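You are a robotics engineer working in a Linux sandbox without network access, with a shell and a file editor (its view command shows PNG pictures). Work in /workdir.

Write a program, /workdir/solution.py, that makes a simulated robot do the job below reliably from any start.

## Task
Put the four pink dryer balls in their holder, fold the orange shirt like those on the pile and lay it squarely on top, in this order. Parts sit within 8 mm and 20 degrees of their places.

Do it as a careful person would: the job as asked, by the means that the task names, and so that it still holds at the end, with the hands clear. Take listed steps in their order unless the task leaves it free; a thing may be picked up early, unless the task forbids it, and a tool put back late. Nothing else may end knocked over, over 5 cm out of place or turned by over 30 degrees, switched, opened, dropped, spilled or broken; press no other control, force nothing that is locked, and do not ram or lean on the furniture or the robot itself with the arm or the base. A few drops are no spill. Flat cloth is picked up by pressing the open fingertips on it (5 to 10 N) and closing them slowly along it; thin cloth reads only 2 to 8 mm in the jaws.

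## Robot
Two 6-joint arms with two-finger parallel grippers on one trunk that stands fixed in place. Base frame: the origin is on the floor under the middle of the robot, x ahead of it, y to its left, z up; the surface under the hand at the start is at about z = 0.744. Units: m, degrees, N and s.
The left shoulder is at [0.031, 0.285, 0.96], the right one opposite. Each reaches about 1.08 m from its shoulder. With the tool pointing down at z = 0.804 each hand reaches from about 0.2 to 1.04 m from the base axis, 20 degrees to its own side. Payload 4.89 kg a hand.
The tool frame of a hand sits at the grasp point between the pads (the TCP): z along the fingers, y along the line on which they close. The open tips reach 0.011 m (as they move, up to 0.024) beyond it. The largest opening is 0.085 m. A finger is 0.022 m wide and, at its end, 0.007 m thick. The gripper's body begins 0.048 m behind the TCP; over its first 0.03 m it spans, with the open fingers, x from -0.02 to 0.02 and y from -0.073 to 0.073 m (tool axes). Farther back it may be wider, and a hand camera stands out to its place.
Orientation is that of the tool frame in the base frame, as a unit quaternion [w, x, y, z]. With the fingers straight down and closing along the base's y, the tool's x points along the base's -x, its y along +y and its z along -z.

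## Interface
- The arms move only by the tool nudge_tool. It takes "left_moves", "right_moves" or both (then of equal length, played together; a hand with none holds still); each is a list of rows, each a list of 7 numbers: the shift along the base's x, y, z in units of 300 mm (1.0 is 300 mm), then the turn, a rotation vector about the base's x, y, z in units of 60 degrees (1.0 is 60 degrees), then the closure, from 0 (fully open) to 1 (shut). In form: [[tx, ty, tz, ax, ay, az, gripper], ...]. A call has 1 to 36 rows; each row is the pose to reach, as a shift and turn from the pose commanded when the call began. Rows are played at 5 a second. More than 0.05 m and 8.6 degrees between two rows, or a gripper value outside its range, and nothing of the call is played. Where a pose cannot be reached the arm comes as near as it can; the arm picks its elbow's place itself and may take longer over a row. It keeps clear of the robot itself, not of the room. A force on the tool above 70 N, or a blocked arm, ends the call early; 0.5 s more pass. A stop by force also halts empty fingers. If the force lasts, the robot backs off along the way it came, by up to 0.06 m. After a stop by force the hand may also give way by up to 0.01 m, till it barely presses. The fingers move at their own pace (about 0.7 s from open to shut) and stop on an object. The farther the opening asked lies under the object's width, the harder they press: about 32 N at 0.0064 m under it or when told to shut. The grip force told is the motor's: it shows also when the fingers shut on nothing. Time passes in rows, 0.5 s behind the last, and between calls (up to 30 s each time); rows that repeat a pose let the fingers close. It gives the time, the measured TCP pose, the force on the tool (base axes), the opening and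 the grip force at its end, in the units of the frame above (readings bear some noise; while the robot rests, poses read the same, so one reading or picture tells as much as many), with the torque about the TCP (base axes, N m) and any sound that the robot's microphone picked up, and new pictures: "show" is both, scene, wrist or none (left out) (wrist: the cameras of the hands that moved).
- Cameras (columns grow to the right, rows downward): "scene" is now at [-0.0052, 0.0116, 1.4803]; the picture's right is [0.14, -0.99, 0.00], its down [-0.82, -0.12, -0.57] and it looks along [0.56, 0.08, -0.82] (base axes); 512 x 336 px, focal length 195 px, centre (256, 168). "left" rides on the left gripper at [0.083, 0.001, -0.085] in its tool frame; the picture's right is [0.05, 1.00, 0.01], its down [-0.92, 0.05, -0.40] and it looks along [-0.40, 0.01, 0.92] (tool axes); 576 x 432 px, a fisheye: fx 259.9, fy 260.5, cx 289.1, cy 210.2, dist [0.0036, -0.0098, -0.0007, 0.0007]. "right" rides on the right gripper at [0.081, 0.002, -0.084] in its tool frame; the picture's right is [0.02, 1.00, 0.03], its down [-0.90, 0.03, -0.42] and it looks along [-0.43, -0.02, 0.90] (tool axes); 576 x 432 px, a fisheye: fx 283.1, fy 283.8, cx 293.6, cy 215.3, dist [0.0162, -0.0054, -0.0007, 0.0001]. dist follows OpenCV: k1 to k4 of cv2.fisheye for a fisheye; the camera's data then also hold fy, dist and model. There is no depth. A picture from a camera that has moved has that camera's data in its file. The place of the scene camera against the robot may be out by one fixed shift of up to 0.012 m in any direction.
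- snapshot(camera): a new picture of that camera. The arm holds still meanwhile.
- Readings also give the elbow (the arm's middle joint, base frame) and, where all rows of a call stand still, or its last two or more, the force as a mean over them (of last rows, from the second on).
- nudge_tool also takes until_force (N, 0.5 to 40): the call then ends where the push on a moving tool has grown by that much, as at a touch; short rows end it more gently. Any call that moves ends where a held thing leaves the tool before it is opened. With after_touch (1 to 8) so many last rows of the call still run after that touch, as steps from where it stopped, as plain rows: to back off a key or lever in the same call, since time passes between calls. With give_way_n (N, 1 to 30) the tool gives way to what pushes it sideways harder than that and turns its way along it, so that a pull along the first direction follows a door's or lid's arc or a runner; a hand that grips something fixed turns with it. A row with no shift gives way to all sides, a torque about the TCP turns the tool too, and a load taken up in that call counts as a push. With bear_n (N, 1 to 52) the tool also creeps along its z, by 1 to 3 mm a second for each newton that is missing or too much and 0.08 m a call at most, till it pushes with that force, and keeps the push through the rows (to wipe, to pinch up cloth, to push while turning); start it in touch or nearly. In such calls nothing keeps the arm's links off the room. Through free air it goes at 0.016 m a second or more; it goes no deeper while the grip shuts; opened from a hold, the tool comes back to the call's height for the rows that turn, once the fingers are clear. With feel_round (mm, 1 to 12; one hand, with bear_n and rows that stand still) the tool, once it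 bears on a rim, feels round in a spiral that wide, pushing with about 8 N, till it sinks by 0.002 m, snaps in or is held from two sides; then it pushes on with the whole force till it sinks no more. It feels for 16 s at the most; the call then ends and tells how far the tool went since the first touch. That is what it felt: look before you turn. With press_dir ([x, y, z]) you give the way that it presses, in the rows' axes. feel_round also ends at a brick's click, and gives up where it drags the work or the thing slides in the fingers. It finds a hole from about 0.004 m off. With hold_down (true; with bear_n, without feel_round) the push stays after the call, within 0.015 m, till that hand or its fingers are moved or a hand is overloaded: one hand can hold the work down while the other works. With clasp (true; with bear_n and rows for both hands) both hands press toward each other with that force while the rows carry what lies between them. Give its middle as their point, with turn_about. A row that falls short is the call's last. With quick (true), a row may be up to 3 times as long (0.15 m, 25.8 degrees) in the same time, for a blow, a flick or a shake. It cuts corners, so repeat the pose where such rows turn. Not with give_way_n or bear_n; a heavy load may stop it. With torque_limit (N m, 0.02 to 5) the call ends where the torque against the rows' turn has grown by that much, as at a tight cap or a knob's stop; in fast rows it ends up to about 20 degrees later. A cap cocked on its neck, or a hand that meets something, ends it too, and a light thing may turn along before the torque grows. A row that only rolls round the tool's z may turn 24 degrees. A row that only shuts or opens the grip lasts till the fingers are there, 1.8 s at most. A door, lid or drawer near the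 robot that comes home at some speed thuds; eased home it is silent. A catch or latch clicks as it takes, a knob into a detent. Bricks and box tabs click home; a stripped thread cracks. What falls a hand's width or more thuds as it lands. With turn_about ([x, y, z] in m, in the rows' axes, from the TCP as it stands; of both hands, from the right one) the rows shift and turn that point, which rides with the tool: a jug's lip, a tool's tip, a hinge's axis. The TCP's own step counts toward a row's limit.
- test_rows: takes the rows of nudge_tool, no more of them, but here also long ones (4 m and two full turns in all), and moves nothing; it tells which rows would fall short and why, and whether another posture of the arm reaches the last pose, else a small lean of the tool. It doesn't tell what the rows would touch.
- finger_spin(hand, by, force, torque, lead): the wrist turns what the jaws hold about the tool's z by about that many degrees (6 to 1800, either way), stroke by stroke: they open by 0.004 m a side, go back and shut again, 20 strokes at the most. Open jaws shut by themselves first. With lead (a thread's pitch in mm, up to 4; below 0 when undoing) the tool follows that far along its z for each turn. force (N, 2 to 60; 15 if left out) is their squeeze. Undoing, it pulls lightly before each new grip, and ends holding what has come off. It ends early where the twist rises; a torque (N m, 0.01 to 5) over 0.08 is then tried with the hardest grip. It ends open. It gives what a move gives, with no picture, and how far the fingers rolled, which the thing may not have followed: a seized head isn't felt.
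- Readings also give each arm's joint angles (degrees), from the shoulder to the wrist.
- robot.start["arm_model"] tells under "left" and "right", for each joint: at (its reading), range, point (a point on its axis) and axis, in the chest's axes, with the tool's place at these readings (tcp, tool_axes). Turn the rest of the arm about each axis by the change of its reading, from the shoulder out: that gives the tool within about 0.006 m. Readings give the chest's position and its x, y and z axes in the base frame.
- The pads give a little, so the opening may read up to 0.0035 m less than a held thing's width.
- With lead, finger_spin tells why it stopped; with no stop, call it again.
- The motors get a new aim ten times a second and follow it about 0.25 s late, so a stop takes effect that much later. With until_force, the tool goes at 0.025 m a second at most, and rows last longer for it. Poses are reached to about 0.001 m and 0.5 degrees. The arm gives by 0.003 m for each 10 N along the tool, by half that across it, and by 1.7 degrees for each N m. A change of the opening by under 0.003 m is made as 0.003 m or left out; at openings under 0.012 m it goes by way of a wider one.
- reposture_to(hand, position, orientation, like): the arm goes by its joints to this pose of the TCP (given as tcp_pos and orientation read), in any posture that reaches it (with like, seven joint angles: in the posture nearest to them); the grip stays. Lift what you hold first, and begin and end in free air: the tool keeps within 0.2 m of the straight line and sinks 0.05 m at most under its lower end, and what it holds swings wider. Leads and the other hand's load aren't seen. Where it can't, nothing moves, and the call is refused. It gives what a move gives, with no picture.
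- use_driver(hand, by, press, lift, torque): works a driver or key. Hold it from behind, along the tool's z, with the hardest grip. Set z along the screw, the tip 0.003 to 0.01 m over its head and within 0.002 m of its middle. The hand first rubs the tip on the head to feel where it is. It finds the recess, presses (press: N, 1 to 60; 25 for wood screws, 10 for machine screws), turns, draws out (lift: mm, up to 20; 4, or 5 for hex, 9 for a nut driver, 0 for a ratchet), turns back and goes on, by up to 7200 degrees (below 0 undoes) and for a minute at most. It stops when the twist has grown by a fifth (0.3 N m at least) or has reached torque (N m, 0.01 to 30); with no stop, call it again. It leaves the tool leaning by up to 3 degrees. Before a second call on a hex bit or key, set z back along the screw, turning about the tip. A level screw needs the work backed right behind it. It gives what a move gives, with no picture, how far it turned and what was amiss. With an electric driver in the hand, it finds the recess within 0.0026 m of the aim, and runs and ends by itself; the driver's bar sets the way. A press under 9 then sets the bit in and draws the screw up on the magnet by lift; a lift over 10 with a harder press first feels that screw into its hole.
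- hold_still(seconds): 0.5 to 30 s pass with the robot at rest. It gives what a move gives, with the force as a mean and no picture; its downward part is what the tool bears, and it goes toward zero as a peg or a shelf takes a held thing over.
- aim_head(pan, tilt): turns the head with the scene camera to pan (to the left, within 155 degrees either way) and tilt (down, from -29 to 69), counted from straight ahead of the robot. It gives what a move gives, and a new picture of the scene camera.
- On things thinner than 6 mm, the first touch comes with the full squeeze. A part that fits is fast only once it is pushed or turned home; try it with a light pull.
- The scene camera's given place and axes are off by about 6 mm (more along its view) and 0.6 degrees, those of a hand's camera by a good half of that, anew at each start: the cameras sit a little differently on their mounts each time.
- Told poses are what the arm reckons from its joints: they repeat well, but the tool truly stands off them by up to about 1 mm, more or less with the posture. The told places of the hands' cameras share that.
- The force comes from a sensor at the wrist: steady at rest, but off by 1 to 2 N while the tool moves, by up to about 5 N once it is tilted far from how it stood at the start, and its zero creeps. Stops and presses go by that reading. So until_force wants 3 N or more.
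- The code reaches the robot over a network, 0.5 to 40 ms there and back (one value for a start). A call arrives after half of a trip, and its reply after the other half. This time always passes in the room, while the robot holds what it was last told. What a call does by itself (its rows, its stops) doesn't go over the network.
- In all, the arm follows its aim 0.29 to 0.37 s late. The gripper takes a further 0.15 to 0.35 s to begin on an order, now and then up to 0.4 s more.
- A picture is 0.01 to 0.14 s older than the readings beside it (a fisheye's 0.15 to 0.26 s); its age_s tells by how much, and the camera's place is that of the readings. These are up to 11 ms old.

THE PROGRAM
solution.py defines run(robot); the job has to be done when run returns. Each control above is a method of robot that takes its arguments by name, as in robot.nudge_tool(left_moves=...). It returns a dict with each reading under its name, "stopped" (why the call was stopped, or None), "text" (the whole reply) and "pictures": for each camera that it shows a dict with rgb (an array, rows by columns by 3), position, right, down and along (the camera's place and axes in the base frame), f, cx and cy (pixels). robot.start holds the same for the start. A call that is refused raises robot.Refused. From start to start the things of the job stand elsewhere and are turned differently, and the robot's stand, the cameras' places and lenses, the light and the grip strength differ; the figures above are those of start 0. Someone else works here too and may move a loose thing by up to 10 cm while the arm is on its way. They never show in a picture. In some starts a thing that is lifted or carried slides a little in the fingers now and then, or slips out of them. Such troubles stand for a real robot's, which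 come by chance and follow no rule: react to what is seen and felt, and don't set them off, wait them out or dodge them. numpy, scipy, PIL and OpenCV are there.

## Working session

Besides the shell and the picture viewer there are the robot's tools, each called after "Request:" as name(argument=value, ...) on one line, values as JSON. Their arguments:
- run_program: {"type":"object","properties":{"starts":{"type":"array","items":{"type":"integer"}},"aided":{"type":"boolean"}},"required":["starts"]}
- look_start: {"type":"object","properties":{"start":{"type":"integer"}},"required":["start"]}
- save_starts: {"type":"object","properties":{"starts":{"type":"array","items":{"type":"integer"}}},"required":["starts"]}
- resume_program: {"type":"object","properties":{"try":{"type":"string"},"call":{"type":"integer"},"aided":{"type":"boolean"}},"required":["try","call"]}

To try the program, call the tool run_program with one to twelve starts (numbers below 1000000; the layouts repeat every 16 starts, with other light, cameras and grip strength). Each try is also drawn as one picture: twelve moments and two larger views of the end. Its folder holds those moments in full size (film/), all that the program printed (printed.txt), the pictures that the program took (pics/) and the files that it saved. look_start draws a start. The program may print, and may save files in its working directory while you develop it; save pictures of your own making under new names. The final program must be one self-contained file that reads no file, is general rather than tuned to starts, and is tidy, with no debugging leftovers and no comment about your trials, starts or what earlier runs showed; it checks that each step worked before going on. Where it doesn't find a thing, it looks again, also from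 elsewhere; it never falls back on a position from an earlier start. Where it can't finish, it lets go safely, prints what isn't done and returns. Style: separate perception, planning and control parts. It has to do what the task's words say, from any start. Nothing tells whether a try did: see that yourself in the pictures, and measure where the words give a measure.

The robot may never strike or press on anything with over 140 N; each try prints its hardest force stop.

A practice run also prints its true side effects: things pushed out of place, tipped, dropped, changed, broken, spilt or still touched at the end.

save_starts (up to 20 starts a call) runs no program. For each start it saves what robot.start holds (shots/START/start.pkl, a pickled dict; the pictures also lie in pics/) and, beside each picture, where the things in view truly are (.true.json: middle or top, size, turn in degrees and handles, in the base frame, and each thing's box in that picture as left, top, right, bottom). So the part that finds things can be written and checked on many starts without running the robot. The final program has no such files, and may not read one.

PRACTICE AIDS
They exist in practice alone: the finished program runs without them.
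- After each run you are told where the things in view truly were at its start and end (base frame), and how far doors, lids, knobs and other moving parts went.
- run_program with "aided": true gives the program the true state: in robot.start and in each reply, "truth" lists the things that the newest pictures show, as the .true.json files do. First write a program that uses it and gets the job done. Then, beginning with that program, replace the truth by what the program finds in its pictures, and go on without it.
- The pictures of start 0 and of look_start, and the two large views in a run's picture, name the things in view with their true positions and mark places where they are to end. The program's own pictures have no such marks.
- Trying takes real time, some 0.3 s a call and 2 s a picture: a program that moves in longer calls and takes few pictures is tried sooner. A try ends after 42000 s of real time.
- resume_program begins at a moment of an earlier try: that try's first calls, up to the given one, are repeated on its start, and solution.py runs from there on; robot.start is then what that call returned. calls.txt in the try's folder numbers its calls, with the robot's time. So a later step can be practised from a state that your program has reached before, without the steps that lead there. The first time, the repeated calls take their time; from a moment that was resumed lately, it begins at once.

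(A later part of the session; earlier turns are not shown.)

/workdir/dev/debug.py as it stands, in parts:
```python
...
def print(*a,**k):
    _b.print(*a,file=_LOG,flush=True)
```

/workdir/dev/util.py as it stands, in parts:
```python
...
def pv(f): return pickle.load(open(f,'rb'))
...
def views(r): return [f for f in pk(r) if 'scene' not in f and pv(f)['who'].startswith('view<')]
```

View /workdir/pics/m.png

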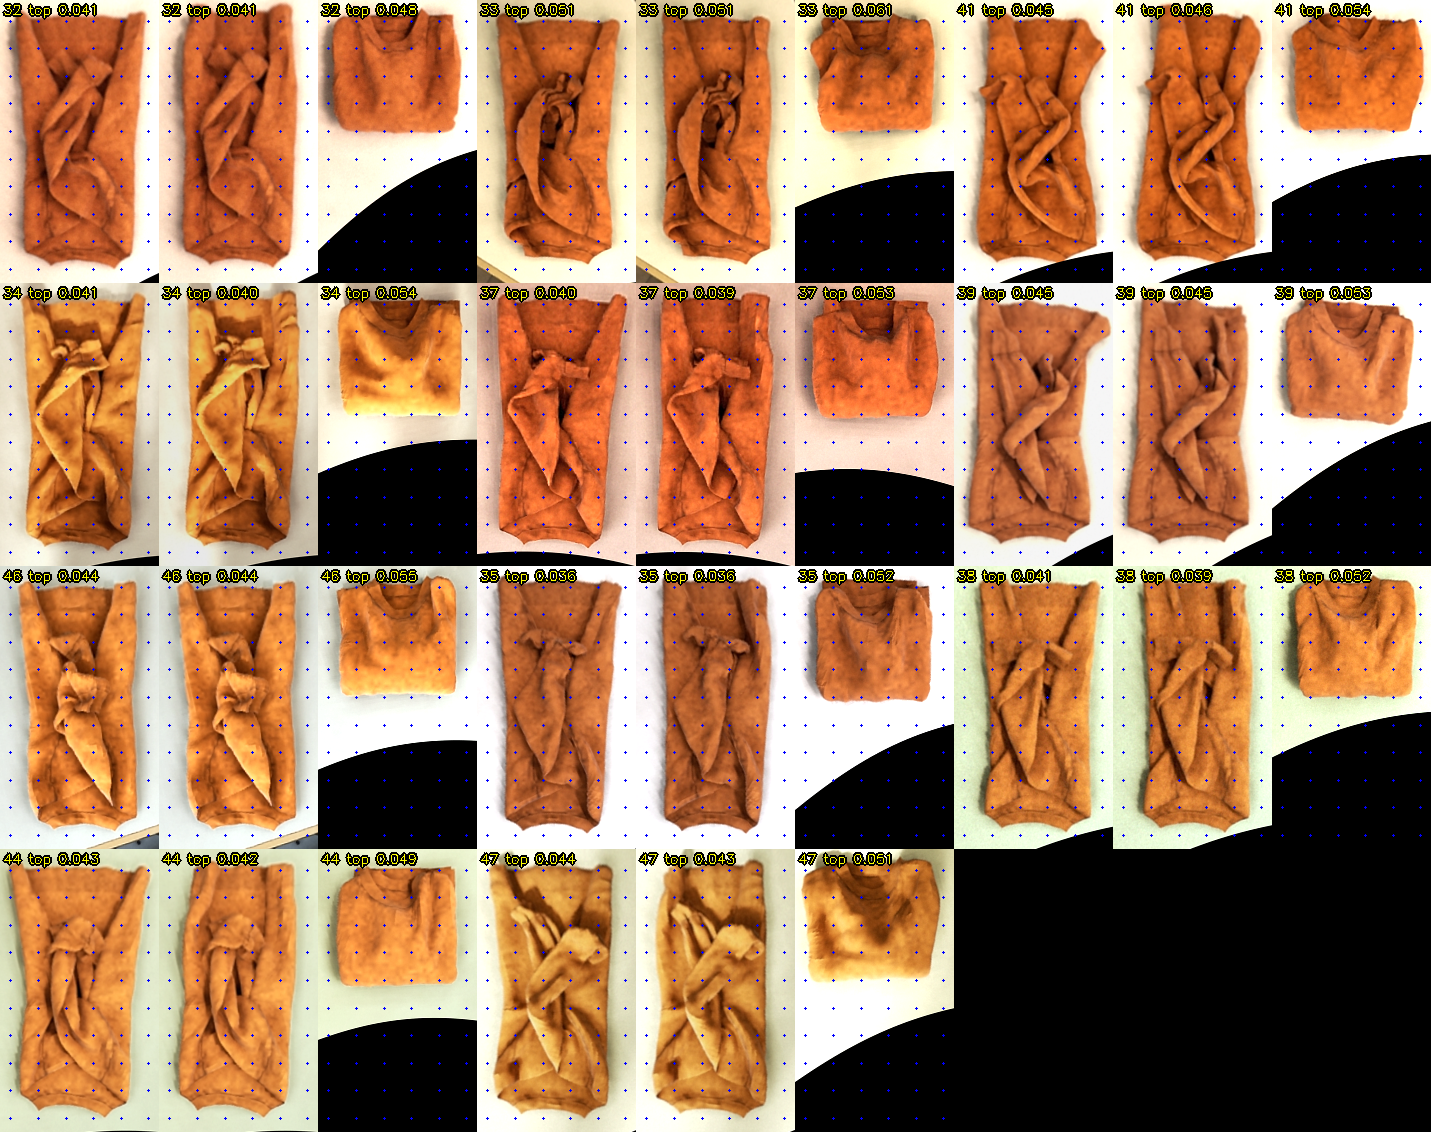

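```bash
cd /workdir/dev; cat src/00_head.py src/22_plan_shirt.py
```

```text
"""Put four dryer balls in their holder, then unfold, fold and stack a toddler shirt.

The file has five parts: geometry, perception, planning, control and the job itself.
Lengths are in metres, angles in degrees, places in the robot's base frame.
"""
import re
from collections import namedtuple
from itertools import islice, permutations, product

import cv2
import numpy as np
from scipy.interpolate import interp1d
from scipy.ndimage import map_coordinates
from scipy.optimize import least_squares
from scipy.spatial.distance import cdist
from scipy.spatial.transform import Rotation

HANDS = ("left", "right")
SIDE = {"left": 1.0, "right": -1.0}
OTHER = {"left": "right", "right": "left"}
NOMINAL_TABLE_Z = 0.744
FULL_GAP = 0.085
FINGER_WIDTH = 0.022
FINGER_THICKNESS = 0.007
UP = np.array([0.0, 0.0, 1.0])


class Stuck(Exception):
    """A step of the job cannot be completed."""


class Setback(Stuck):
    """A step with the shirt went wrong in a way that a new attempt can mend."""


# ======================================================================================
# Geometry
# ======================================================================================

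Pose = namedtuple("Pose", "pos rot gap", defaults=(None, None, None))
Box = namedtuple("Box", "centre size yaw")


def unit(vector):
    vector = np.asarray(vector, float)
    return vector / (np.linalg.norm(vector) + 1e-12)


def distance(a, b):
    return float(np.linalg.norm(np.asarray(a, float) - b))


def heading(yaw):
    return np.array([np.cos(np.radians(yaw)), np.sin(np.radians(yaw))])


def yaw_of(vector):
    return float(np.degrees(np.arctan2(vector[1], vector[0])))


def wrap(angle, period=360.0):
    return (angle + period / 2) % period - period / 2


def left_of(vector):
    return np.array([-vector[1], vector[0]])


def mirrored(half):
    """A symmetric outline from the corners of its one half."""
    half = np.array(half, float)
    return np.vstack([half, half[::-1] * [-1, 1]])


def along(corners, step):
    """Evenly spread places on the line through some corners."""
    corners = np.asarray(corners, float)
    return np.vstack([np.linspace(a, b, int(distance(a, b) / step) + 1, endpoint=False)
                      for a, b in zip(corners, corners[1:])] + [corners[-1:]])


def at(point, z):
    return np.array([point[0], point[1], z], float)


def turn(axis, angle):
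    return cv2.Rodrigues(unit(axis) * np.radians(angle))[0]


def turn_between(start, end):
    """Rotation vector, in degrees and base axes, that takes one orientation to another."""
    return Rotation.from_matrix(end @ start.T).as_rotvec(degrees=True)


def halfway(a, b):
    angles = turn_between(a.rot, b.rot)
    return Pose((a.pos + b.pos) / 2, turn(angles, np.linalg.norm(angles) / 2) @ a.rot)


def tool_axes(yaw, lean=0.0, roll=0.0):
    """Fingers down and closing across `yaw`, the camera on the side away from `yaw`.

    `lean` swings the fingertips toward `yaw`, `roll` swings them to the left of it.
    """
    return (turn(UP, yaw) @ turn([1, 0, 0], roll) @ turn([0, 1, 0], -lean)
            @ np.diag([-1.0, 1.0, -1.0]))


class Frame(namedtuple("Frame", "origin yaw scale", defaults=(1.0,))):
    """Level axes: u runs to the left of `yaw`, v along it."""

    @property
    def axes(self):
        return np.array([left_of(heading(self.yaw)), heading(self.yaw)])

    def to_base(self, points):
        return self.origin + self.scale * np.asarray(points, float) @ self.axes

    def to_local(self, places):
        return (np.asarray(places, float)[..., :2] - self.origin) @ self.axes.T / self.scale


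def box_distance(box, places):
    """Distance of places from a box's footprint, negative inside."""
    beyond = np.abs(Frame(box.centre, box.yaw).to_local(places))[..., ::-1] - box.size / 2
    return np.linalg.norm(np.maximum(beyond, 0), axis=-1) + np.minimum(beyond.max(-1), 0)


def edge_middle(box, end):
    """The middle of the edge that a box's yaw points to (end 1) or away from (end -1)."""
    return box.centre + end * box.size[0] / 2 * heading(box.yaw)


def tip_reach(gap):
    """How far the fingertips stand beyond the TCP; they swing forward as they close."""
    return float(np.sqrt(0.057 ** 2 - (gap / 2 - 0.005) ** 2)) - 0.0325


def leaned(hand, tips, rot, gap=0.0):
    """A pose with the fingertips at `tips`, swung outward from `rot` no more than reaching needs."""
    axis = at(-left_of(heading(outward_yaw(hand, tips))), 0)
    homeward = at(unit(ARM_BASE[hand][:2] - tips[:2]), 0)
    for short in np.arange(0, 0.3, 0.02):
        for angle in range(0, int(np.interp(tips[2] - NOMINAL_TABLE_Z, (0.01, 0.25), (41, 101))), 5):
            pose = tips_pose(tips + short * homeward, turn(axis, angle) @ rot, gap)
            if reaches(hand, *pose[:2], 0.02):
                return pose
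    return tips_pose(tips, rot, gap)


def tips_pose(tips, rot, gap):
    """The pose that has the lowest edge of the fingertips at the height of `tips`."""
    return Pose(tips + FINGER_WIDTH / 2 * abs(rot[2, 0]) * UP - tip_reach(gap) * rot[:, 2], rot, gap)


def level_jaws(hand, tips, yaw, gap):
    """A pose whose jaws close level, as nearly across `yaw` as reaching allows."""
    outward = outward_yaw(hand, tips)
    for share in (0.0, 0.25, 0.5, 0.75, 1.0):
        for lean in range(0, 41, 5):
            pose = tips_pose(tips, tool_axes(yaw + share * wrap(outward - yaw), lean), gap)
            if reaches(hand, *pose[:2]):
                return pose
    return pose


def edge_axes(inward, tilt, camera_side):
    """Jaws one over the other, for an edge: the tips swing toward the yaw `inward` by `tilt`.

    The camera is to the left (`camera_side` 1) or to the right (-1) of that way.
    """
    return tool_axes(inward - 90 * camera_side, 0.0, tilt * camera_side)


def lower_tip_pose(tip, rot, gap):
    """The pose that has the outer edge of the lower fingertip at `tip`."""
    return tips_pose(tip + (gap / 2 + FINGER_THICKNESS) * np.sign(rot[2, 1]) * rot[:, 1], rot, gap)


def nearest_yaw(hand, place, yaw, swing=0.0):
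    """Of the two yaws that close the jaws along the same line, the easier one to `swing` from."""
    best = outward_yaw(hand, place) - np.clip(swing / 2, -68, 68)
    return best + wrap(yaw - best, 180)


def nearer_hand(*places):
    return min(HANDS, key=lambda hand: max(distance(ARM_BASE[hand][:2], place[:2]) for place in places))


def reach_cost(hand, places, height=0.0):
    """Zero where a hand works at ease at a height over the table; steep where it cannot."""
    radius = np.linalg.norm(places - ARM_BASE[hand][:2], axis=-1)
    limit = np.interp(height, (0.0, 0.4, 0.6, 0.82), (1.04, 1.03, 0.98, 0.85))
    return (np.maximum(radius - limit + 0.17, 0) + 20 * np.maximum(radius - limit, 0)
            + 5 * np.maximum(0.38 - radius, 0))


def crowding_cost(free, wanted):
    """Grows as cloth comes nearer than `wanted` to other things or to the table's edges."""
    return np.maximum(wanted - free, 0) + 60 * np.maximum(0.015 - free, 0)


def table_places(table, step=0.02):
    deep, aside = np.meshgrid(np.arange(0.02, table.DEPTH, step), np.arange(0.05, 1.1, step))
    return table.corner + deep.reshape(-1, 1) * table.inward + aside.reshape(-1, 1) * table.rightward


def covering(outline):
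    """Places along an outline and inside it, dense enough to miss no obstacle."""
    inner = [place for place in Grid((0.0, 0.0), 0.5, 0.1).places().reshape(-1, 2)
             if cv2.pointPolygonTest(outline.astype(np.float32), tuple(place), True) > 0.02]
    return np.vstack([along([*outline, outline[0]], 0.06), inner])


Trail = namedtuple("Trail", "cost holder start end")


def plan_trail(table, room, holder, length=0.42):
    """A stroke that trails the hanging shirt's tip out on the table, toward the free hand."""
    options = []
    starts = table_places(table)
    for swing in (0, -20, 20):
        way = SIDE[holder] * heading(table.yaw + 90 + swing)
        track = starts[:, None] + np.linspace(0, length, 7)[:, None] * way
        cost = (crowding_cost(np.minimum(room(track), table.margin(track)).min(1) - 0.11, 0.08)
                + reach_cost(holder, starts, 0.82) + reach_cost(holder, track[:, -1], 0.5)
                + 2 * reach_cost(OTHER[holder], track[:, 2]) + 0.05 * np.abs(track[:, 1, 1]) + abs(swing) / 2000)
        options.append(Trail(cost.min(), holder, *track[cost.argmin(), [0, -1]]))
    return min(options, key=lambda option: option.cost)


def plan_frame(table, room, lying, swept, grips):
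    """The best axes for the shirt on the table, with its hem away from the robot.

    In those axes the outline `lying` has to be on the table and `swept` clear of other things;
    `grips` are the left hand's (u, v, height), which the right hand mirrors.
    """
    origins, options = table_places(table), []
    for swing in range(-40, 57, 6):
        frame = Frame(origins[:, None], table.yaw + swing)
        cost = (crowding_cost(room(frame.to_base(covering(swept))).min(1), 0.05)
                + 0.7 * np.maximum(0.01 - table.margin(frame.to_base(swept)), 0).sum(1)
                + crowding_cost(table.margin(frame.to_base(lying)).min(1), 0.04)
                + 0.05 * np.abs(origins[:, 1]) + abs(frame.yaw) / 1500)
        for hand in HANDS:
            for u, v, height in grips:
                cost += reach_cost(hand, frame.to_base([SIDE[hand] * u, v])[:, 0], height)
        options += [(cost[index], Frame(origins[index], frame.yaw)) for index in np.argsort(cost)[:40]]

    def crossing(frame):
        return max(clash(*(arm_spheres(hand, leaned(hand, at(frame.to_base([SIDE[hand] * u, v]), table.z + height),
                                                    tool_axes(frame.yaw))) for hand in HANDS))
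                   for u, v, height in grips if u > 0.1)

    return cheapest(options, lambda frame: 40 * crossing(frame))[1]


def plan_cuff_frame(table, room):
    """Where the shirt is laid while it is held by both cuffs."""
    return plan_frame(table, room, mirrored([(0.25, 0), (0.14, 0.21)]),
                      mirrored([(0.43, -0.03), (0.43, 0.16), (0.2, 0.34)]),
                      [(0.38, 0, 0), (0.38, 0.3, 0.33), (0.11, 0.18, 0)])


def plan_fold_frame(table, room):
    """Where the shirt is spread out and folded."""
    return plan_frame(table, room, mirrored([(0.06, -0.2), (0.16, -0.16), (0.27, -0.05), (0.27, 0.0), (0.14, 0.21)]),
                      mirrored([(0.24, -0.28), (0.39, -0.1), (0.39, 0.02), (0.2, 0.22)]),
                      [(0.11, 0.185, 0), (0.105, -0.33, 0.49), (0.16, -0.22, 0), (0.36, -0.02, 0), (0.06, 0.17, 0)])


# How a trailing sleeve is spread: its final bearing from the armpit and the cuff's outward turn.
Spreading = namedtuple("Spreading", "bearing swing")
FROM_OVER, FROM_UNDER = Spreading(-10, -45), Spreading(-17, 220)


def spreading_path(hand, frame, cuff, yaw, table, way):
    """(place, height, swing) that take a cuff, pinched at `yaw`, out to where the sleeve lies at ease."""
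    side = SIDE[hand]
    start = frame.to_local(cuff) * [side, 1] - ARMPIT
    length = distance(CUFF, ARMPIT) - 0.03
    if table.margin(cuff) < 0.035:
        length = np.clip(np.linalg.norm(start) - 0.03, 0.13, length)

    def place(share, reach):
        bearing = yaw_of(start) + share * (way.bearing - yaw_of(start))
        return frame.to_base((ARMPIT + reach * length * heading(bearing)) * [side, 1])

    free = 152 + side * wrap(yaw - outward_yaw(hand, cuff)) + side * (
        outward_yaw(hand, cuff) - outward_yaw(hand, place(1, 1)))
    swing = -side * min(way.swing * (yaw_of(start) < -50), free)
    steps = ((0.25, 0.75, 0.08), (0.8, 0.68, 0.1), (1.0, 0.9, 0.04), (1.0, 1.0, 0.012), (1.0, 0.98, 0.003))
    return [(place(share, reach), height, swing * share) for share, reach, height in steps]


def turning_path(start, end, floor):
    """(place, height) of the arc that folds cloth over, halfway between two places."""
    middle, radius = (start + end) / 2, distance(start, end) / 2
    return [(middle + out * (start - middle), floor + up * radius)
            for out, up in ((0.94, 0.33), (0.3, 0.84), (-0.33, 0.87), (-0.82, 0.48), (-1.0, 0.05))]


# A sleeve is taken across the back to v = ACROSS_V, and then turned toward the hem about a crease
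# that is given by a point and its normal.
ACROSS_V = -0.07
SLEEVE_CREASE = np.array([-0.056, -0.018]), heading(40)


def side_fold_path(frame, sleeve_end, half, pinch):
    """(place, height, swing) that fold a side over at `half` from the middle and lay its sleeve along it."""
    local = frame.to_local(sleeve_end)
    mirror = np.array([np.sign(local[0]), 1])
    start = local * mirror - [pinch / 2, 0]
    straight = ARMPIT + distance(start, ARMPIT) * unit(CUFF - ARMPIT)
    across = np.array([2 * half - straight[0], ACROSS_V])
    steps = [(*step, 0.0) for step in turning_path(start, across, 0.008)]
    point, normal = SLEEVE_CREASE
    beyond = (point - across) @ normal
    if beyond > 0.035:
        steps += [(*step, -68 * share * mirror[0]) for step, share
                  in zip(turning_path(across, across + 2 * beyond * normal, 0.012), (0.1, 0.4, 0.7, 0.95, 1.0))]
    return [(frame.to_base(place * mirror), height, swing) for place, height, swing in steps]


class Grip(namedtuple("Grip", "place depth inward camera_side slew", defaults=(0.0,))):
    """A hold `depth` inside an edge of the shirt, in its axes; the fingers point `slew` off `inward`."""

    def tip(self, frame, z, short=0.0):
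        """Where the fingertips are on their way in, `short` of the grip's depth."""
        way = heading(frame.yaw + self.inward + 0.7 * self.slew) / heading(0.7 * self.slew)[0]
        return at(frame.to_base(self.place) - short * (1 + abs(self.slew) / 300) * way, z)

    def axes(self, frame, tilt, droop):
        """The tool's axes, with the cloth sloping down from the fingers by `droop`."""
        return (turn(at(-frame.axes[0], 0), droop)
                @ edge_axes(frame.yaw + self.inward + self.slew, tilt, self.camera_side))


def grip_pose(hand, grip, frame, z, gap, ground, tilt, roll=None):
    """The pose for a grip, as near to `tilt` as the arm allows.

    `roll` turns the jaws about the fingers, as far as the wrist lets it; it is given as the
    angle and the wrist's roll to be expected there.
    """
    tip = grip.tip(frame, z)

    def pose(option):
        rot = grip.axes(frame, *option)
        if roll:
            rot = rot @ turn(UP, roll[0])
            wrist = roll[1] + wrap(posture(hand, *tips_pose(tip, rot, gap)[:2]).roll - roll[1])
            rot = rot @ turn(UP, np.clip(wrist, -160, 160) - wrist)
        return lower_tip_pose(tip, rot, gap) if gap else tips_pose(tip, rot, gap)

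    options = [(angle, droop) for angle in range(tilt, 27, -4) for droop in range(0, 51, 5)]
    options.sort(key=lambda option: tilt - option[0] + 0.8 * option[1])
    return easiest(hand, map(pose, options), ground)


SHOULDER_DEPTH, SIDE_DEPTH, COLLAR_DEPTH = 0.02, 0.03, 0.048


def side_grips(hand, place, slews):
    return [Grip(np.array(place), SIDE_DEPTH, -90 * SIDE[hand], -SIDE[hand], slew * SIDE[hand]) for slew in slews]


def awkwardness(*angles):
    """What it costs, beside a strain, to be off the best angles by so much."""
    return np.sum(np.square(angles)) / 1200 ** 2


def gripping_cost(hand, grip, frame, z, ground):
    pose = grip_pose(hand, grip, frame, z, 0.024, ground, 48)
    droop, tilt = np.degrees(np.arcsin(np.abs(pose.rot[2, :2])))
    return strain(hand, pose, ground) + awkwardness(2.5 * (48 - tilt), 2.5 * droop, grip.slew)


HalfFold = namedtuple("HalfFold", "grip rot path")
SHOULDER_SPREAD = 0.007


def plan_half_fold(hand, frame, u, start, end, z, ground):
    """A grip on a shoulder and the poses that turn it over, from v = `start` to v = `end`."""
    side = SIDE[hand]

    def middle_roll(camera_side):
        rot = edge_axes(frame.yaw - 90 * side, 48, camera_side) @ turn(UP, -90 * side)
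        return posture(hand, at(frame.to_base([u, 0]), z + 0.15), rot).roll

    camera_side = min((1, -1), key=lambda option: abs(middle_roll(option)) - 10 * side * option)
    slew = min(side_grips(hand, (u, end), range(0, 61, 10)),
               key=lambda grip: gripping_cost(hand, grip, frame, z + 0.02, ground)).slew

    def pose(share, rise, angle, tilt, gap=0.0):
        place = np.array([u + side * SHOULDER_SPREAD * min(2 * share, 1), start + share * (end - start)])
        grip = Grip(place, SHOULDER_DEPTH, -90 * side, camera_side, share * slew)
        return grip_pose(hand, grip, frame, z + rise * (end - start), gap, ground, tilt,
                         roll=(-side * angle, middle_roll(camera_side) + side * (90 - angle)))

    steps = ((0.03, 0.14, 15, 40), (0.2, 0.34, 50, 44), (0.47, 0.45, 90, 48), (0.75, 0.4, 130, 48),
             (0.93, 0.21, 165, 48), (1.0, 0.085, 180, 48))
    return HalfFold(Grip(np.array([u, start]), SHOULDER_DEPTH, -90 * side, camera_side), pose(0, 0, 0, 36, 0.014).rot,
                    [pose(*step) for step in steps])


# How the held edge of a packet goes from hanging to lying: the shares of the packet's length
# by which it is back and up, and the best tilt and droop of the fingers there.
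Stage = namedtuple("Stage", "back rise angles")
HANGING, SLOPING, LYING = Stage(1.0, 1.0, (40, 30)), Stage(0.25, 0.47, (50, 20)), Stage(0.0, 0.05, (50, 0))
PACKET_HEIGHT = 0.035

Carry = namedtuple("Carry", "grips rots rising crossing laying leaving")


def holding_pose(grip, packet, z, stage, angles):
    """The pose of a hand that holds a packet at a stage of laying it on a surface at height z."""
    frame, length = Frame(packet.centre, packet.yaw), grip.place[1] + packet.size[0] / 2
    tip = grip._replace(place=grip.place - [0, stage.back * length]).tip(frame, z + stage.rise * length)
    return lower_tip_pose(tip, grip.axes(frame, *angles), 0.008)._replace(gap=0.0)


def leaving_poses(grip, packet, z, rot):
    """The poses in which a hand opens and draws away from a packet that it has laid down."""
    steps = ((0.012, 0.007), (grip.depth + 0.012, 0.016), (grip.depth + 0.016, 0.07))
    return [lower_tip_pose(grip.tip(Frame(packet.centre, packet.yaw), z + rise, short), rot, 0.036)
            for short, rise in steps]


def holding_choices(hand, grip, packet, z, stage, ground, bias=0):
    """(cost, tilt and droop, the arm's spheres) for the ways in which a hand can hold the packet."""
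    def below(places, radii):
        on_packet = (stage is LYING) & (box_distance(packet, places) < radii - 0.01)
        return np.maximum(ground(places, radii), on_packet * (z + PACKET_HEIGHT))

    found = []
    for angles in product(range(0, 61, 10), range(-40, 61, 10)):
        poses = [holding_pose(grip, packet, z, stage, angles)]
        if stage is LYING:
            poses += leaving_poses(grip, packet, z, poses[0].rot)[1:]
        cost = max(strain(hand, pose, below) for pose in poses)
        if cost < BEARABLE_STRAIN:
            found.append((cost + awkwardness(*np.subtract(angles, stage.angles) - bias), angles,
                          np.vstack([arm_spheres(hand, pose) for pose in poses])))
    return found


def best_together(choices):
    """The cost and the angles of the best choice for each hand, with the arms clear of each other."""
    cost, best = cheapest(((sum(choice[0] for choice in pair), pair) for pair in product(*choices)),
                          lambda pair: clash(*(choice[2] for choice in pair)))
    return cost, best and [choice[1] for choice in best]


def grip_pairs(places, packet, z, target, target_z, ground):
    """Grips on both sides of the packet, those first that are easiest to take and to lay on the target."""
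    def options(hand):
        return [(grip, gripping_cost(hand, grip, Frame(packet.centre, packet.yaw), z, ground),
                 holding_choices(hand, grip, target, target_z, LYING, ground))
                for grip in side_grips(hand, places[hand], range(-60, 61, 20))]

    pairs = []
    for pair in product(*map(options, HANDS)):
        grips, costs, choices = zip(*pair)
        pairs.append((sum(costs) + best_together(choices)[0], dict(zip(HANDS, grips))))
    return [grips for cost, grips in sorted(pairs, key=lambda pair: pair[0]) if cost < 2 * BEARABLE_STRAIN]


def plan_carry(grips, packet, z, target, target_z, ground):
    """Poses that lift the packet till it hangs and lay it on the target; None if the arms cannot."""
    def box(share):
        return Box(packet.centre + share * (target.centre - packet.centre), packet.size,
                   packet.yaw + share * wrap(target.yaw - packet.yaw))

    def poses(share, level, stage, angles):
        return {hand: holding_pose(grips[hand], box(share), level, stage, pair) for hand, pair in zip(grips, angles)}

    high, stations = max(z, target_z) + 0.025, (0.0, 0.45, 0.7, 0.85, 1.0)
    steps = [(0.0, z, SLOPING), *((share, high, HANGING) for share in stations),
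             *((1.0, target_z, stage) for stage in (HANGING, SLOPING, LYING))]
    keys, biases = [], np.zeros((len(grips), 2))
    for share, level, stage in reversed(steps):
        keys.insert(0, best_together([holding_choices(hand, grips[hand], box(share), level, stage, ground, bias)
                                      for hand, bias in zip(grips, biases)])[1])
        if keys[0] is None:
            return None
        biases = np.subtract(keys[0], stage.angles) / 2
    shares = (1 - np.cos(np.linspace(0, np.pi, int(distance(packet.centre, target.centre) / 0.018) + 6))) / 2
    crossing = [poses(share, high, HANGING, interp1d(stations, keys[1:-3], axis=0)(share)) for share in shares[1:]]
    solved = [poses(*step, angles) for step, angles in zip(steps, keys)]
    rising, laying = solved[:2], solved[-3:]
    leaving = in_step({hand: leaving_poses(grips[hand], target, target_z, laying[-1][hand].rot) for hand in grips})
    taking = {hand: grip_pose(hand, grip, Frame(packet.centre, packet.yaw), z, 0.024, ground, 48)
              for hand, grip in grips.items()}
    between = [{hand: halfway(a[hand], b[hand]) for hand in grips} for a, b in zip(solved, solved[1:])]
    if any(joint_strain(step, ground) > BEARABLE_STRAIN for step in (taking, *solved, *between, *crossing, *leaving)):
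        return None
    return Carry(grips, {hand: pose.rot for hand, pose in taking.items()}, rising, crossing, laying, leaving)


def plan_side_carry(places, *task):
    """The best carry with one hand at each of two places; `task` is as for `plan_carry`."""
    carries = (plan_carry(grips, *task) for grips in grip_pairs(places, *task)[:12])
    return next(filter(None, carries), None)


def collar_grip(hand, packet, target, depth=COLLAR_DEPTH):
    """A grip on the middle of the collar's edge, with the wrist far from its limits."""
    def roll(side):
        return max(abs(posture(hand, at(box.centre, NOMINAL_TABLE_Z), edge_axes(box.yaw + 180, 50, side)).roll)
                   for box in (packet, target))
    return Grip(np.array([0.0, packet.size[0] / 2 - depth]), depth, 180.0, min((1, -1), key=roll))


def stopovers(table, room, ground, packet, target, hand):
    """Free places on the table from which `hand` alone can take the packet by its collar, the best first."""
    places = table_places(table, 0.05)
    places = places[(room(places) > 0.17) & (table.margin(places) > 0.13)]
    for place in sorted(places, key=lambda place: distance(place, packet.centre)):
        box = Box(place, packet.size, packet.yaw + wrap(target.yaw - packet.yaw) / 2)
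        lift = grip_pose(hand, collar_grip(hand, box, target, -0.03), Frame(place, box.yaw), table.z, FULL_GAP, ground, 48)
        if strain(hand, lift, ground) == 0 and abs(lift.rot[2, 1]) > 0.73:
            yield box
```

```bash
cd /workdir/dev; cat src/12_percept_shirt.py; cat util.py; ls ../runs/014_start35 | grep -v pkl; tail -5 ../runs/014_start35/calls.txt | cut -c1-300
```

```text
# The shirt's own axes: u runs across it from its middle, v from the armpits toward the hem.
NECK_POINT = np.array([0.048, -0.177])
CUFF = np.array([0.395, -0.04])
ARMPIT = np.array([0.157, 0.0])
WAIST = np.array([0.135, 0.105])
HEM_CORNER = np.array([0.123, 0.195])
CLEAR_NECKLINE = 0.6


class Silhouette:
    """A shirt as it lies on the table, seen from above, with its outline at height z."""

    def __init__(self, view, table, centre, z, colour="orange"):
        self.view, self.table, self.z = view, table, z
        self.grid = grid = Grid(centre, 0.55, 0.002)
        cloth = view.from_above(view.colour(colour), grid, z) > 0.5
        mask = (cloth & (table.margin(grid.places()) > 0.003)).astype(np.uint8)
        found = outlines(cv2.morphologyEx(mask, cv2.MORPH_OPEN, grid.disc(0.006)))
        self.mask = cv2.drawContours(np.zeros_like(mask), found[:1], -1, 1, -1)
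        self.area = self.mask.sum() * grid.cell ** 2
        self.places = grid.places()[self.mask > 0]
        self.outline = grid.to_base(found[0][:, 0]) if found else np.zeros((0, 2))
        inside = cv2.distanceTransform(self.mask, cv2.DIST_L2, 5)
        outside = cv2.distanceTransform(1 - self.mask, cv2.DIST_L2, 5)
        self.depths = (inside - outside - (self.mask - 0.5)) * grid.cell

    def depth(self, places):
        """How far places lie inside the outline."""
        cells = self.grid.to_cells(np.atleast_2d(places))
        return map_coordinates(self.depths, [cells[..., 1], cells[..., 0]], order=1, mode="nearest")

    def outermost(self, way, inset, near=None, radius=np.inf):
        """The place farthest along `way` of those that lie `inset` inside the outline."""
        places = self.places[self.depth(self.places) >= inset]
        merit = places @ unit(way)
        if near is not None:
            merit -= 10 * np.maximum(np.linalg.norm(places - near, axis=1) - radius, 0)
        return places[merit > merit.max() - 0.002].mean(0)

    def fit(self, edges, frame):
        """Adjust `frame` till `edges` lie on the outline; also tells the share of them that does."""
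        def misses(state):
            return np.append(self.depth(Frame(state[:2], *state[2:]).to_base(edges)), 0.06 * (state[3] - 1))

        found = least_squares(misses, [*frame.origin, frame.yaw, frame.scale], loss="cauchy",
                              f_scale=0.005, x_scale=[0.01, 0.01, 4.0, 0.05])
        return Frame(found.x[:2], wrap(found.x[2]), found.x[3]), np.mean(np.abs(found.fun) < 0.01)

    def rectangle(self, yaw):
        """The rectangle that follows most of the outline, its first side roughly along `yaw`."""
        frame = Frame(self.places.mean(0), yaw + wrap(cv2.minAreaRect(self.outline.astype(np.float32))[2] - yaw, 90))
        size = np.sqrt(12) * frame.to_local(self.places).std(0)[::-1]
        found = least_squares(lambda state: box_distance(Box(state[:2], state[2:4], state[4]), self.outline),
                              [*frame.origin, *size, frame.yaw], loss="soft_l1", f_scale=0.004,
                              x_scale=[0.01, 0.01, 0.01, 0.01, 4.0]).x
        return Box(found[:2], found[2:4] + self.grid.cell, found[4])

    def span(self, frame, v_from, v_to):
        """How far the outline reaches to the left and to the right between two lines across it."""
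        local = frame.to_local(self.outline)
        across = local[(local[:, 1] > v_from) & (local[:, 1] < v_to), 0]
        if not len(across):
            raise Setback("the shirt is not where it was laid")
        return {"left": across.max(), "right": across.min()}

    def far_end(self, anchor, among=True):
        """A place just inside the end that is farthest from `anchor`, and the way inward."""
        away = np.linalg.norm(self.places - anchor, axis=1) * among
        end = self.places[away.argmax()]
        near_end = np.linalg.norm(self.places - end, axis=1) < 0.08
        tip = self.places[near_end & (away > away.max() - 0.04)].mean(0)
        inner = self.places[np.linalg.norm(self.places - tip, axis=1) < 0.07].mean(0)
        return tip, yaw_of(inner - tip)


def find_hem(shape, yaw):
    """The shirt's axes, by a hem that lies roughly toward `yaw`; None if there is no such hem."""
    edges = along(mirrored([WAIST, HEM_CORNER]), 0.01)
    guesses = []
    for index in range(0, len(shape.outline) if shape.area > 0.02 else 0, 4):
        facing = yaw_of(left_of(shape.outline[index] - shape.outline[index - 70]))
        if abs(wrap(facing - yaw)) < 50:
            guesses.append(Frame(shape.outline[index - 35] - HEM_CORNER[1] * heading(facing), facing))
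    guesses.sort(key=lambda frame: np.minimum(np.abs(shape.depth(frame.to_base(edges))), 0.025).sum())
    fits = [shape.fit(edges, frame) for frame in guesses[:3]]
    fits = [(share, frame) for frame, share in fits if share > 0.75 and 0.85 < frame.scale < 1.12]
    return max(fits, key=lambda fit: fit[0])[1] if fits else None


def hem_lies_free(shape, frame):
    """Whether both corners of the hem stand out of the outline, with bare table beside them."""
    corners = mirrored([HEM_CORNER])
    return shape.depth(frame.to_base(corners)).min() > -0.025 and shape.depth(
        frame.to_base(corners * [1.35, 0.9])).max() < -0.015


def find_neck(shape, frame):
    """The middle between the collar's two points; None unless both stand out of the outline."""
    us, vs = np.arange(-0.11, 0.11, 0.002), np.arange(-0.07, -0.22, -0.0005)
    inside = shape.depth(frame.to_base(np.stack(np.meshgrid(us, vs), -1))) > 0
    top = vs[inside.cumprod(0).sum(0) - 1]
    prominence = (np.roll(top, 9) + np.roll(top, -9)) / 2 - top
    pairs = [(a, a + span) for span in range(38, 55) for a in range(9, len(us) - 9 - span)
             if abs(top[a] - top[a + span]) < 0.025 and 0.002 < top[a + span // 2] - top[[a, a + span]].mean() < 0.02]
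    pair = list(max(pairs, key=lambda ends: prominence[list(ends)].min(), default=()))
    if not pair or prominence[pair].min() < 0.003:
        return None
    return frame.to_base([us[pair].mean(), top[pair].mean()])


def find_body(shape, yaw):
    """The shirt's axes by hem and collar; None unless it lies out straight between them."""
    hem = find_hem(shape, yaw)
    top = hem and find_neck(shape, hem)
    if top is None:
        return None
    bottom = hem.to_base([0, HEM_CORNER[1]])
    scale = distance(top, bottom) / (HEM_CORNER[1] - NECK_POINT[1])
    frame = Frame(bottom + scale * HEM_CORNER[1] * unit(top - bottom), yaw_of(bottom - top), scale)
    return frame if abs(wrap(frame.yaw - hem.yaw)) < 9 else None


def find_hem_corner(shape, frame, side, inset):
    return shape.outermost([side, 1] @ frame.axes, inset, frame.to_base(HEM_CORNER * [side, 1]), 0.06)


def find_body_hold(shape, room, bearing):
    """A place on the shirt's body toward `bearing`, away from other things; None if there is none."""
    offsets = shape.places - shape.places.mean(0)
    usable = (shape.depth(shape.places) > 0.018) & (room(shape.places) > 0.07)
    merit = offsets @ heading(bearing) - 3 * np.maximum(np.linalg.norm(offsets, axis=1) - 0.13, 0)
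    return shape.places[usable][merit[usable].argmax()] if usable.any() else None


def find_cuff(shape, frame, side):
    """A place just inside the end of a sleeve, and the way inward from it."""
    return shape.far_end(frame.to_base([0, 0.1]), side * frame.to_local(shape.places)[:, 0] > 0.03)


def sleeve_spread(shape, frame, side):
    """Whether a sleeve lies out to its side up to the cuff."""
    cuff = find_cuff(shape, frame, side)[0]
    reach, v = frame.to_local(cuff) * [side, 1]
    return (reach > CUFF[0] - 0.06 or shape.table.margin(cuff) < 0.035) and -0.085 < v - CUFF[1] < 0.06


def sleeve_turned_under(shape, frame, side):
    """Whether a trailing sleeve comes out from under its shoulder, whose edge then shades it."""
    us, vs = np.meshgrid(np.arange(0.085, 0.19, 0.002), np.arange(-0.16, -0.085, 0.001))
    darkest = 0.0
    for slope in np.arange(-0.2, 0.9, 0.1):
        lines = frame.to_base(np.dstack([side * us, vs + slope * (us - 0.135)]))
        before, on, after = (shape.view.sample(shape.view.light, lines + offset * frame.axes[1], shape.table.z + 0.008)
                             for offset in (0.005, 0.0, -0.007))
        on_sleeve = (shape.depth(lines - 0.012 * frame.axes[1]) > 0.004) & (shape.depth(lines - 0.035 * frame.axes[1]) > 0)
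        for shade, inside in zip(cv2.blur(0.75 * before + 0.25 * after - on, (3, 1)), on_sleeve):
            if inside.sum() >= 10:
                darkest = max(darkest, np.sort(shade[inside])[inside.sum() // 4])
    return darkest > 0.065


def find_sleeve_end(shape, frame, side):
    """A place to pinch near the outer end of a spread sleeve, short of a cuff that lies bent."""
    local = frame.to_local(shape.places[shape.table.margin(shape.places) > 0.01]) * [side, 1]
    u = local[:, 0].max() - 0.032
    end, forearm = (local[np.abs(local[:, 0] - line) < 0.003, 1] for line in (u, u - 0.04))
    play = max(np.ptp(end) / 2 - 0.022, 0)
    return frame.to_base([side * u, np.clip(forearm.mean(), end.mean() - play, end.mean() + play)])


def find_collar(view, z, middle, yaw):
    """How clearly a front collar's dark U shows inside an edge that faces `yaw`, and where."""
    light = cv2.GaussianBlur(view.light, (0, 0), 0.7)
    angles = np.radians(np.arange(-55, 56, 5))
    depths = np.array([0.04, 0.043, 0.046, 0.052, 0.055, 0.058])[:, None]
    arcs = np.dstack([(depths + 0.007) * np.sin(angles), -depths * np.cos(angles)])
    options = []
    for place in Frame(middle, yaw).to_base(Grid((0.0, -0.008), 0.024, 0.003).places().reshape(-1, 2)):
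        rings = view.sample(light, Frame(place, yaw).to_base(arcs), z)
        options.append((np.percentile(rings[3:].mean(0) - rings[:3].mean(0), 30), place))
    return max(options, key=lambda option: option[0])


def find_neckline(view, z, frame, width, depths):
    """How clearly the front neckline's thin arch shows, from 0 to 1, and its lowest point.

    That point is given in `frame`, whose origin is on the shirt's top edge; it is sought
    within `width` of the middle and between two `depths`.
    """
    cell = 0.0007
    local = np.stack(np.meshgrid(np.arange(-0.08, 0.08, cell), np.arange(0.0, 0.15, cell)), -1)
    light = cv2.GaussianBlur(view.sample(view.light, frame.to_base(local), z), (0, 0), 1.0)
    seams = np.minimum(cv2.morphologyEx(light, cv2.MORPH_BLACKHAT, np.ones((7, 1))) / 0.05, 1)
    sought = (np.abs(local[..., 0]) < width) & (local[..., 1] > depths[0]) & (local[..., 1] < depths[1])
    scores = []
    for radius, slope in product((0.02, 0.025, 0.03, 0.036, 0.043), (-0.12, 0.0, 0.12)):
        us = np.linspace(-1, 1, 41) * min(radius, 0.03)
        arch = np.round(np.c_[us, slope * us - us ** 2 / (2 * radius)] / cell + 50).astype(np.int32)
        kernel = cv2.polylines(np.zeros((101, 101), np.float32), [arch], False, 1)
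        scores.append(cv2.filter2D(seams, -1, kernel / kernel.sum())[sought])
    scores = np.max(scores, axis=0)
    return scores.max(), local[sought][scores.argmax()]


def shows_front(view, table, frame):
    """Whether the flat shirt lies with the deep side of its collar up."""
    top = Frame(frame.to_base([0, NECK_POINT[1]]), frame.yaw)
    return find_neckline(view, table.z + 0.004, top, 0.012, (0.042, 0.075))[0] > CLEAR_NECKLINE


def fold_flaw(shape, packet, pile):
    """What keeps the folded shirt from being like those on the pile; None if nothing does."""
    if np.abs(packet.size - pile.size).max() > 0.024:
        return "the folded shirt is not of the size of those on the pile"
    if np.percentile(box_distance(packet, shape.outline), 99) > 0.014:
        return "something sticks out of the folded shirt"
    top = Frame(edge_middle(packet, 1), packet.yaw + 180)
    if find_neckline(shape.view, shape.z + 0.016, top, 0.025, (0.025, 0.07))[0] < CLEAR_NECKLINE:
        return "the collar does not show in the middle on top"
    return None


def stack_flaw(shape, packet, pile):
    """What keeps the shirt from lying neatly on the pile; None if nothing does."""
    beyond = np.abs(Frame(pile.centre, pile.yaw).to_local(packet.centre))[::-1] + np.abs(packet.size - pile.size) / 2
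    if beyond.max() > 0.022 or abs(wrap(packet.yaw - pile.yaw)) > 10:
        return "the shirt does not lie squarely on the pile"
    return fold_flaw(shape, packet, pile)


def find_top_shirt(view, table, near):
    """The pile's top shirt in a view from above, its yaw toward its collar; None if it isn't clear."""
    shape = Silhouette(view, table, near, table.z + PILE_HEIGHT - 0.012, "green")
    if not 0.02 < shape.area < 0.05:
        return None
    box = shape.rectangle(0.0)
    turned = [Box(box.centre, np.roll(box.size, k), wrap(box.yaw + 90 * k)) for k in range(4)]
    contrasts = [find_collar(view, table.z + PILE_HEIGHT, edge_middle(box, 1), box.yaw)[0] for box in turned]
    second, first = np.sort(contrasts)[-2:]
    return turned[np.argmax(contrasts)] if first > second + 0.04 else None


def hanging_length(view, hand_pos):
    """How far the shirt hangs below a hand, judged on the upright plane through that hand."""
    across = at(left_of(unit(hand_pos[:2] - view.pos[:2])), 0)
    drops, sides = np.arange(0, 0.9, 0.004), np.arange(-0.16, 0.16, 0.004)
    pixels = view.project(hand_pos - drops[:, None, None] * UP + sides[None, :, None] * across)
    mask = cv2.remap(view.colour("orange"), pixels.astype(np.float32), None, cv2.INTER_LINEAR) > 0.5
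    mask = cv2.morphologyEx(mask.astype(np.uint8), cv2.MORPH_OPEN, np.ones((4, 4)))
    found = outlines(mask)
    return drops[found[0][:, 0, 1].max()] if found else 0.0


import json,numpy as np,pickle
from PIL import Image
def load(path):
    path=path.replace('.png','')
    d=json.load(open(path+'.json')); d['rgb']=np.array(Image.open(path+'.png').convert('RGB')); return d
def truth(s):
    T={}
    for c in ['scene','left','right']:
        for t in json.load(open(f'/workdir/shots/{s}/pics/000_{c}.true.json'))['things']: T[(t['name'],tuple(t['centre']))]=t
    return list(T.values())
def start(s): return pickle.load(open(f'/workdir/shots/{s}/start.pkl','rb'))
def grid(ims,cols,out='/workdir/pics/m.png'):
    h=max(i.shape[0] for i in ims);w=max(i.shape[1] for i in ims)
    M=np.zeros(((len(ims)+cols-1)//cols*h,cols*w,3),np.uint8)
    for k,i in enumerate(ims):
        if i.ndim==2: i=np.dstack([i]*3)
        M[k//cols*h:k//cols*h+i.shape[0],k%cols*w:k%cols*w+i.shape[1]]=i
    Image.fromarray(M).save(out)
import glob
def pk(run,pat='*'):
    return sorted(glob.glob(f'/workdir/runs/{run}/v{pat}.pkl'))
def pv(f): return pickle.load(open(f,'rb'))
def label(im,t):
    import cv2
    im=np.ascontiguousarray(im).copy(); cv2.putText(im,t,(3,14),0,.45,(0,0,0),3); cv2.putText(im,t,(3,14),0,.45,(255,255,0),1); return im
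def up(im): return np.ascontiguousarray(np.swapaxes(im,0,1)[::-1,::-1])
def scene(run):
    import lib
    sc=lib.Scene(None); d=pickle.load(open(f'/workdir/runs/{run}/scene.pkl','rb')); sc.__dict__.update(d)
    sc.table=lib.Table(d['table']['corner'],d['table']['yaw'],d['table']['z']); sc.holder=lib.Box(*d['holder']); sc.pile=lib.Box(*d['pile']); return sc
def shirt(d):
    r=[t for t in d['truth'] or [] if 'orange' in t['name']]; return r[0] if r else None
def inframe(v,F,z,u0,u1,v0,v1,cell,lines=0.05):
    "picture in the shirt's axes: hem up, +u left"
    import cv2
    U,V=np.meshgrid(np.arange(u1,u0,-cell),np.arange(v1,v0,-cell)); P=F._replace(scale=1).to_base(np.dstack([U,V]))
    im=cv2.remap(v.rgb,v.project(np.dstack([P,np.full(U.shape,z)])).astype(np.float32),None,cv2.INTER_CUBIC)
    im=np.clip(im*(225/max(np.percentile(im[...,0],60),40)),0,255).astype(np.uint8)
    px=lambda p:np.round((np.array([u1,v1])-p)/cell).astype(int)
    if lines:
        for a in np.arange(-.5,.5,lines):
            for b in np.arange(-.5,.5,lines): cv2.circle(im,tuple(px(np.array([a,b])).tolist()),2 if abs(a)<1e-6 or abs(b)<1e-6 else 1,(0,0,255),-1)
    return im,px
def views(r): return [f for f in pk(r) if 'scene' not in f and pv(f)['who'].startswith('view<')]
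calls.txt
film
film.png
log.txt
pics
printed.txt
solution.py
141 281.4 s nudge_tool
142 287.0 s nudge_tool
143 291.4 s nudge_tool
144 298.4 s nudge_tool
145 302.9 s nudge_tool
```

```bash
cd /workdir/dev; sed -i 's/FROM_OVER, FROM_UNDER = Spreading(-10, -45)/FROM_OVER, FROM_UNDER = Spreading(-10, 10)/' src/22_plan_shirt.py; grep -n PATIENCE src/*.py; ls exp; ls ../runs | cut -c1-3 | uniq -c | tr '\n' ' '; python3 - <<'E'
from util import *
import glob,os
for r in sorted(glob.glob('/workdir/runs/012_*'))[:2]:
    r=os.path.basename(r); f=views(r)[-1]; d=pv(f); print(r,d['who']); 
    for t in d['truth']: print('  ',t)
E
grep -E "turned_under|stroke" ../runs/014_start*/log.txt | cut -c9-90 | awk '{print $1,$3,$4}' | tr '\n' ' '
```

```text
src/40_job.py:5:PATIENCE = 1500  # seconds after which no new attempt at the shirt is begun
src/50_run.py:9:            if flaw is None or rig.time > PATIENCE:
src/50_run.py:15:        if rig.time > PATIENCE:
b12.py
b14.py
balls.py
cl.py
col.py
e3.py
e4.py
e5.py
e6.py
e7.py
e8.py
full.py
pre.py
      1 002       1 003       3 004      12 005      12 006      12 007       1 008       1 009       1 010      12 011      12 012       4 013      12 014 012_start16 view<silhouette<run
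   {'name': 'ball holder', 'centre': [0.684, -0.283, 0.757], 'size': [0.12, 0.12, 0.025], 'yaw': -80.0, 'tilt': 0, 'foot_top_z': [0.744, 0.77]}
   {'name': 'dryer ball', 'centre': [0.705, -0.252, 0.772], 'size': [0.049, 0.049, 0.048], 'yaw': 179.0, 'tilt': 0, 'foot_top_z': [0.748, 0.796]}
   {'name': 'dryer ball', 'centre': [0.651, -0.256, 0.772], 'size': [0.049, 0.049, 0.048], 'yaw': 138.0, 'tilt': 0, 'foot_top_z': [0.748, 0.796]}
   {'name': 'dryer ball', 'centre': [0.664, -0.316, 0.773], 'size': [0.049, 0.049, 0.048], 'yaw': 137.0, 'tilt': 2, 'foot_top_z': [0.747, 0.798]}
   {'name': 'dryer ball', 'centre': [0.718, -0.305, 0.772], 'size': [0.049, 0.049, 0.048], 'yaw': -151.0, 'tilt': 0, 'foot_top_z': [0.748, 0.796]}
   {'name': 'orange toddler shirt', 'centre': [0.701, 0.124, 0.755], 'corners': [[0.885, 0.164, 0.754], [0.544, 0.249, 0.748], [0.504, 0.137, 0.751], [0.81, -0.024, 0.753]], 'top_z': 0.785, 'own_corners': [[0.798, 0.142, 0.759], [0.761, 0.041, 0.761], [0.586, 0.168, 0.75], [0.601, 0.159, 0.75]], 'lies_open': 0.41, 'neck': [0.528, 0.199, 0.746]}
   {'name': 'folded toddler shirt', 'centre': [0.486, -0.468, 0.804], 'corners': [[0.611, -0.456, 0.815], [0.482, -0.341, 0.814], [0.372, -0.455, 0.816], [0.486, -0.591, 0.815]], 'top_z': 0.817}
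   {'name': 'folded toddler shirt', 'centre': [0.491, -0.464, 0.78], 'corners': [[0.615, -0.45, 0.79], [0.485, -0.337, 0.79], [0.377, -0.452, 0.791], [0.493, -0.587, 0.79]], 'top_z': 0.792}
   {'name': 'folded toddler shirt', 'centre': [0.482, -0.465, 0.756], 'corners': [[0.608, -0.456, 0.766], [0.482, -0.338, 0.767], [0.369, -0.448, 0.767], [0.478, -0.588, 0.767]], 'top_z': 0.768}
012_start17 view<packet<_square_up
   {'name': 'ball holder', 'centre': [0.714, -0.718, 0.749], 'size': [0.12, 0.12, 0.025], 'yaw': 107.0, 'tilt': 0, 'foot_top_z': [0.737, 0.762]}
   {'name': 'dryer ball', 'centre': [0.751, -0.733, 0.766], 'size': [0.049, 0.05, 0.048], 'yaw': -117.0, 'tilt': 16, 'foot_top_z': [0.734, 0.799]}
   {'name': 'dryer ball', 'centre': [0.698, -0.752, 0.766], 'size': [0.049, 0.05, 0.048], 'yaw': -166.0, 'tilt': 9, 'foot_top_z': [0.737, 0.794]}
   {'name': 'dryer ball', 'centre': [0.737, -0.679, 0.765], 'size': [0.049, 0.05, 0.048], 'yaw': -10.0, 'tilt': 2, 'foot_top_z': [0.74, 0.79]}
   {'name': 'dryer ball', 'centre': [0.679, -0.699, 0.765], 'size': [0.049, 0.05, 0.048], 'yaw': -77.0, 'tilt': 13, 'foot_top_z': [0.735, 0.794]}
   {'name': 'orange toddler shirt', 'centre': [0.276, -0.729, 0.827], 'corners': [[0.354, -0.794, 0.834], [0.318, -0.649, 0.832], [0.178, -0.706, 0.818], [0.246, -0.823, 0.824]], 'top_z': 0.857, 'own_corners': [[0.288, -0.682, 0.816], [0.243, -0.748, 0.826], [0.256, -0.75, 0.831], [0.282, -0.751, 0.838]], 'lies_open': 0.17, 'neck': [0.303, -0.802, 0.834]}
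   {'name': 'folded toddler shirt', 'centre': [0.274, -0.743, 0.795], 'corners': [[0.396, -0.774, 0.806], [0.313, -0.622, 0.783], [0.171, -0.692, 0.808], [0.232, -0.859, 0.807]], 'top_z': 0.808}
   {'name': 'folded toddler shirt', 'centre': [0.28, -0.741, 0.771], 'corners': [[0.402, -0.769, 0.782], [0.317, -0.619, 0.782], [0.176, -0.691, 0.783], [0.24, -0.857, 0.782]], 'top_z': 0.784}
   {'name': 'folded toddler shirt', 'centre': [0.271, -0.739, 0.748], 'corners': [[0.393, -0.773, 0.758], [0.314, -0.619, 0.759], [0.17, -0.685, 0.759], [0.226, -0.853, 0.759]], 'top_z': 0.76}
014_start32/log.txt: sleeve_turned_under False 014_start32/log.txt: sleeve_turned_under False 014_start32/log.txt:[112] rows=15q dt=3.7 014_start33/log.txt: sleeve_turned_under False 014_start33/log.txt: sleeve_turned_under True 014_start33/log.txt: sleeve_turned_under False 014_start33/log.txt:[122] rows=16q dt=4.0 014_start34/log.txt: sleeve_turned_under False 014_start34/log.txt: sleeve_turned_under False 014_start35/log.txt: sleeve_turned_under False 014_start35/log.txt: sleeve_turned_under False 014_start36/log.txt: sleeve_turned_under False 014_start36/log.txt: sleeve_turned_under True 014_start36/log.txt: sleeve_turned_under False 014_start36/log.txt: sleeve_turned_under False 014_start36/log.txt:[122] rows=16q dt=4.0 014_start37/log.txt: sleeve_turned_under False 014_start37/log.txt: sleeve_turned_under False 014_start37/log.txt: sleeve_turned_under False 014_start38/log.txt: sleeve_turned_under False 014_start38/log.txt: sleeve_turned_under False 014_start39/log.txt: sleeve_turned_under False 014_start39/log.txt: sleeve_turned_under True 014_start39/log.txt:[124] rows=17q dt=4.2 014_start41/log.txt: sleeve_turned_under False 014_start41/log.txt: sleeve_turned_under True 014_start41/log.txt:[112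] rows=16q dt=4.1 014_start44/log.txt: sleeve_turned_under False 014_start44/log.txt: sleeve_turned_under False 014_start44/log.txt: sleeve_turned_under False 014_start46/log.txt: sleeve_turned_under False 014_start46/log.txt: sleeve_turned_under False 014_start46/log.txt: sleeve_turned_under False 014_start46/log.txt: sleeve_turned_under False 014_start47/log.txt: sleeve_turned_under False 014_start47/log.txt: sleeve_turned_under False 014_start47/log.txt: sleeve_turned_under False 
```

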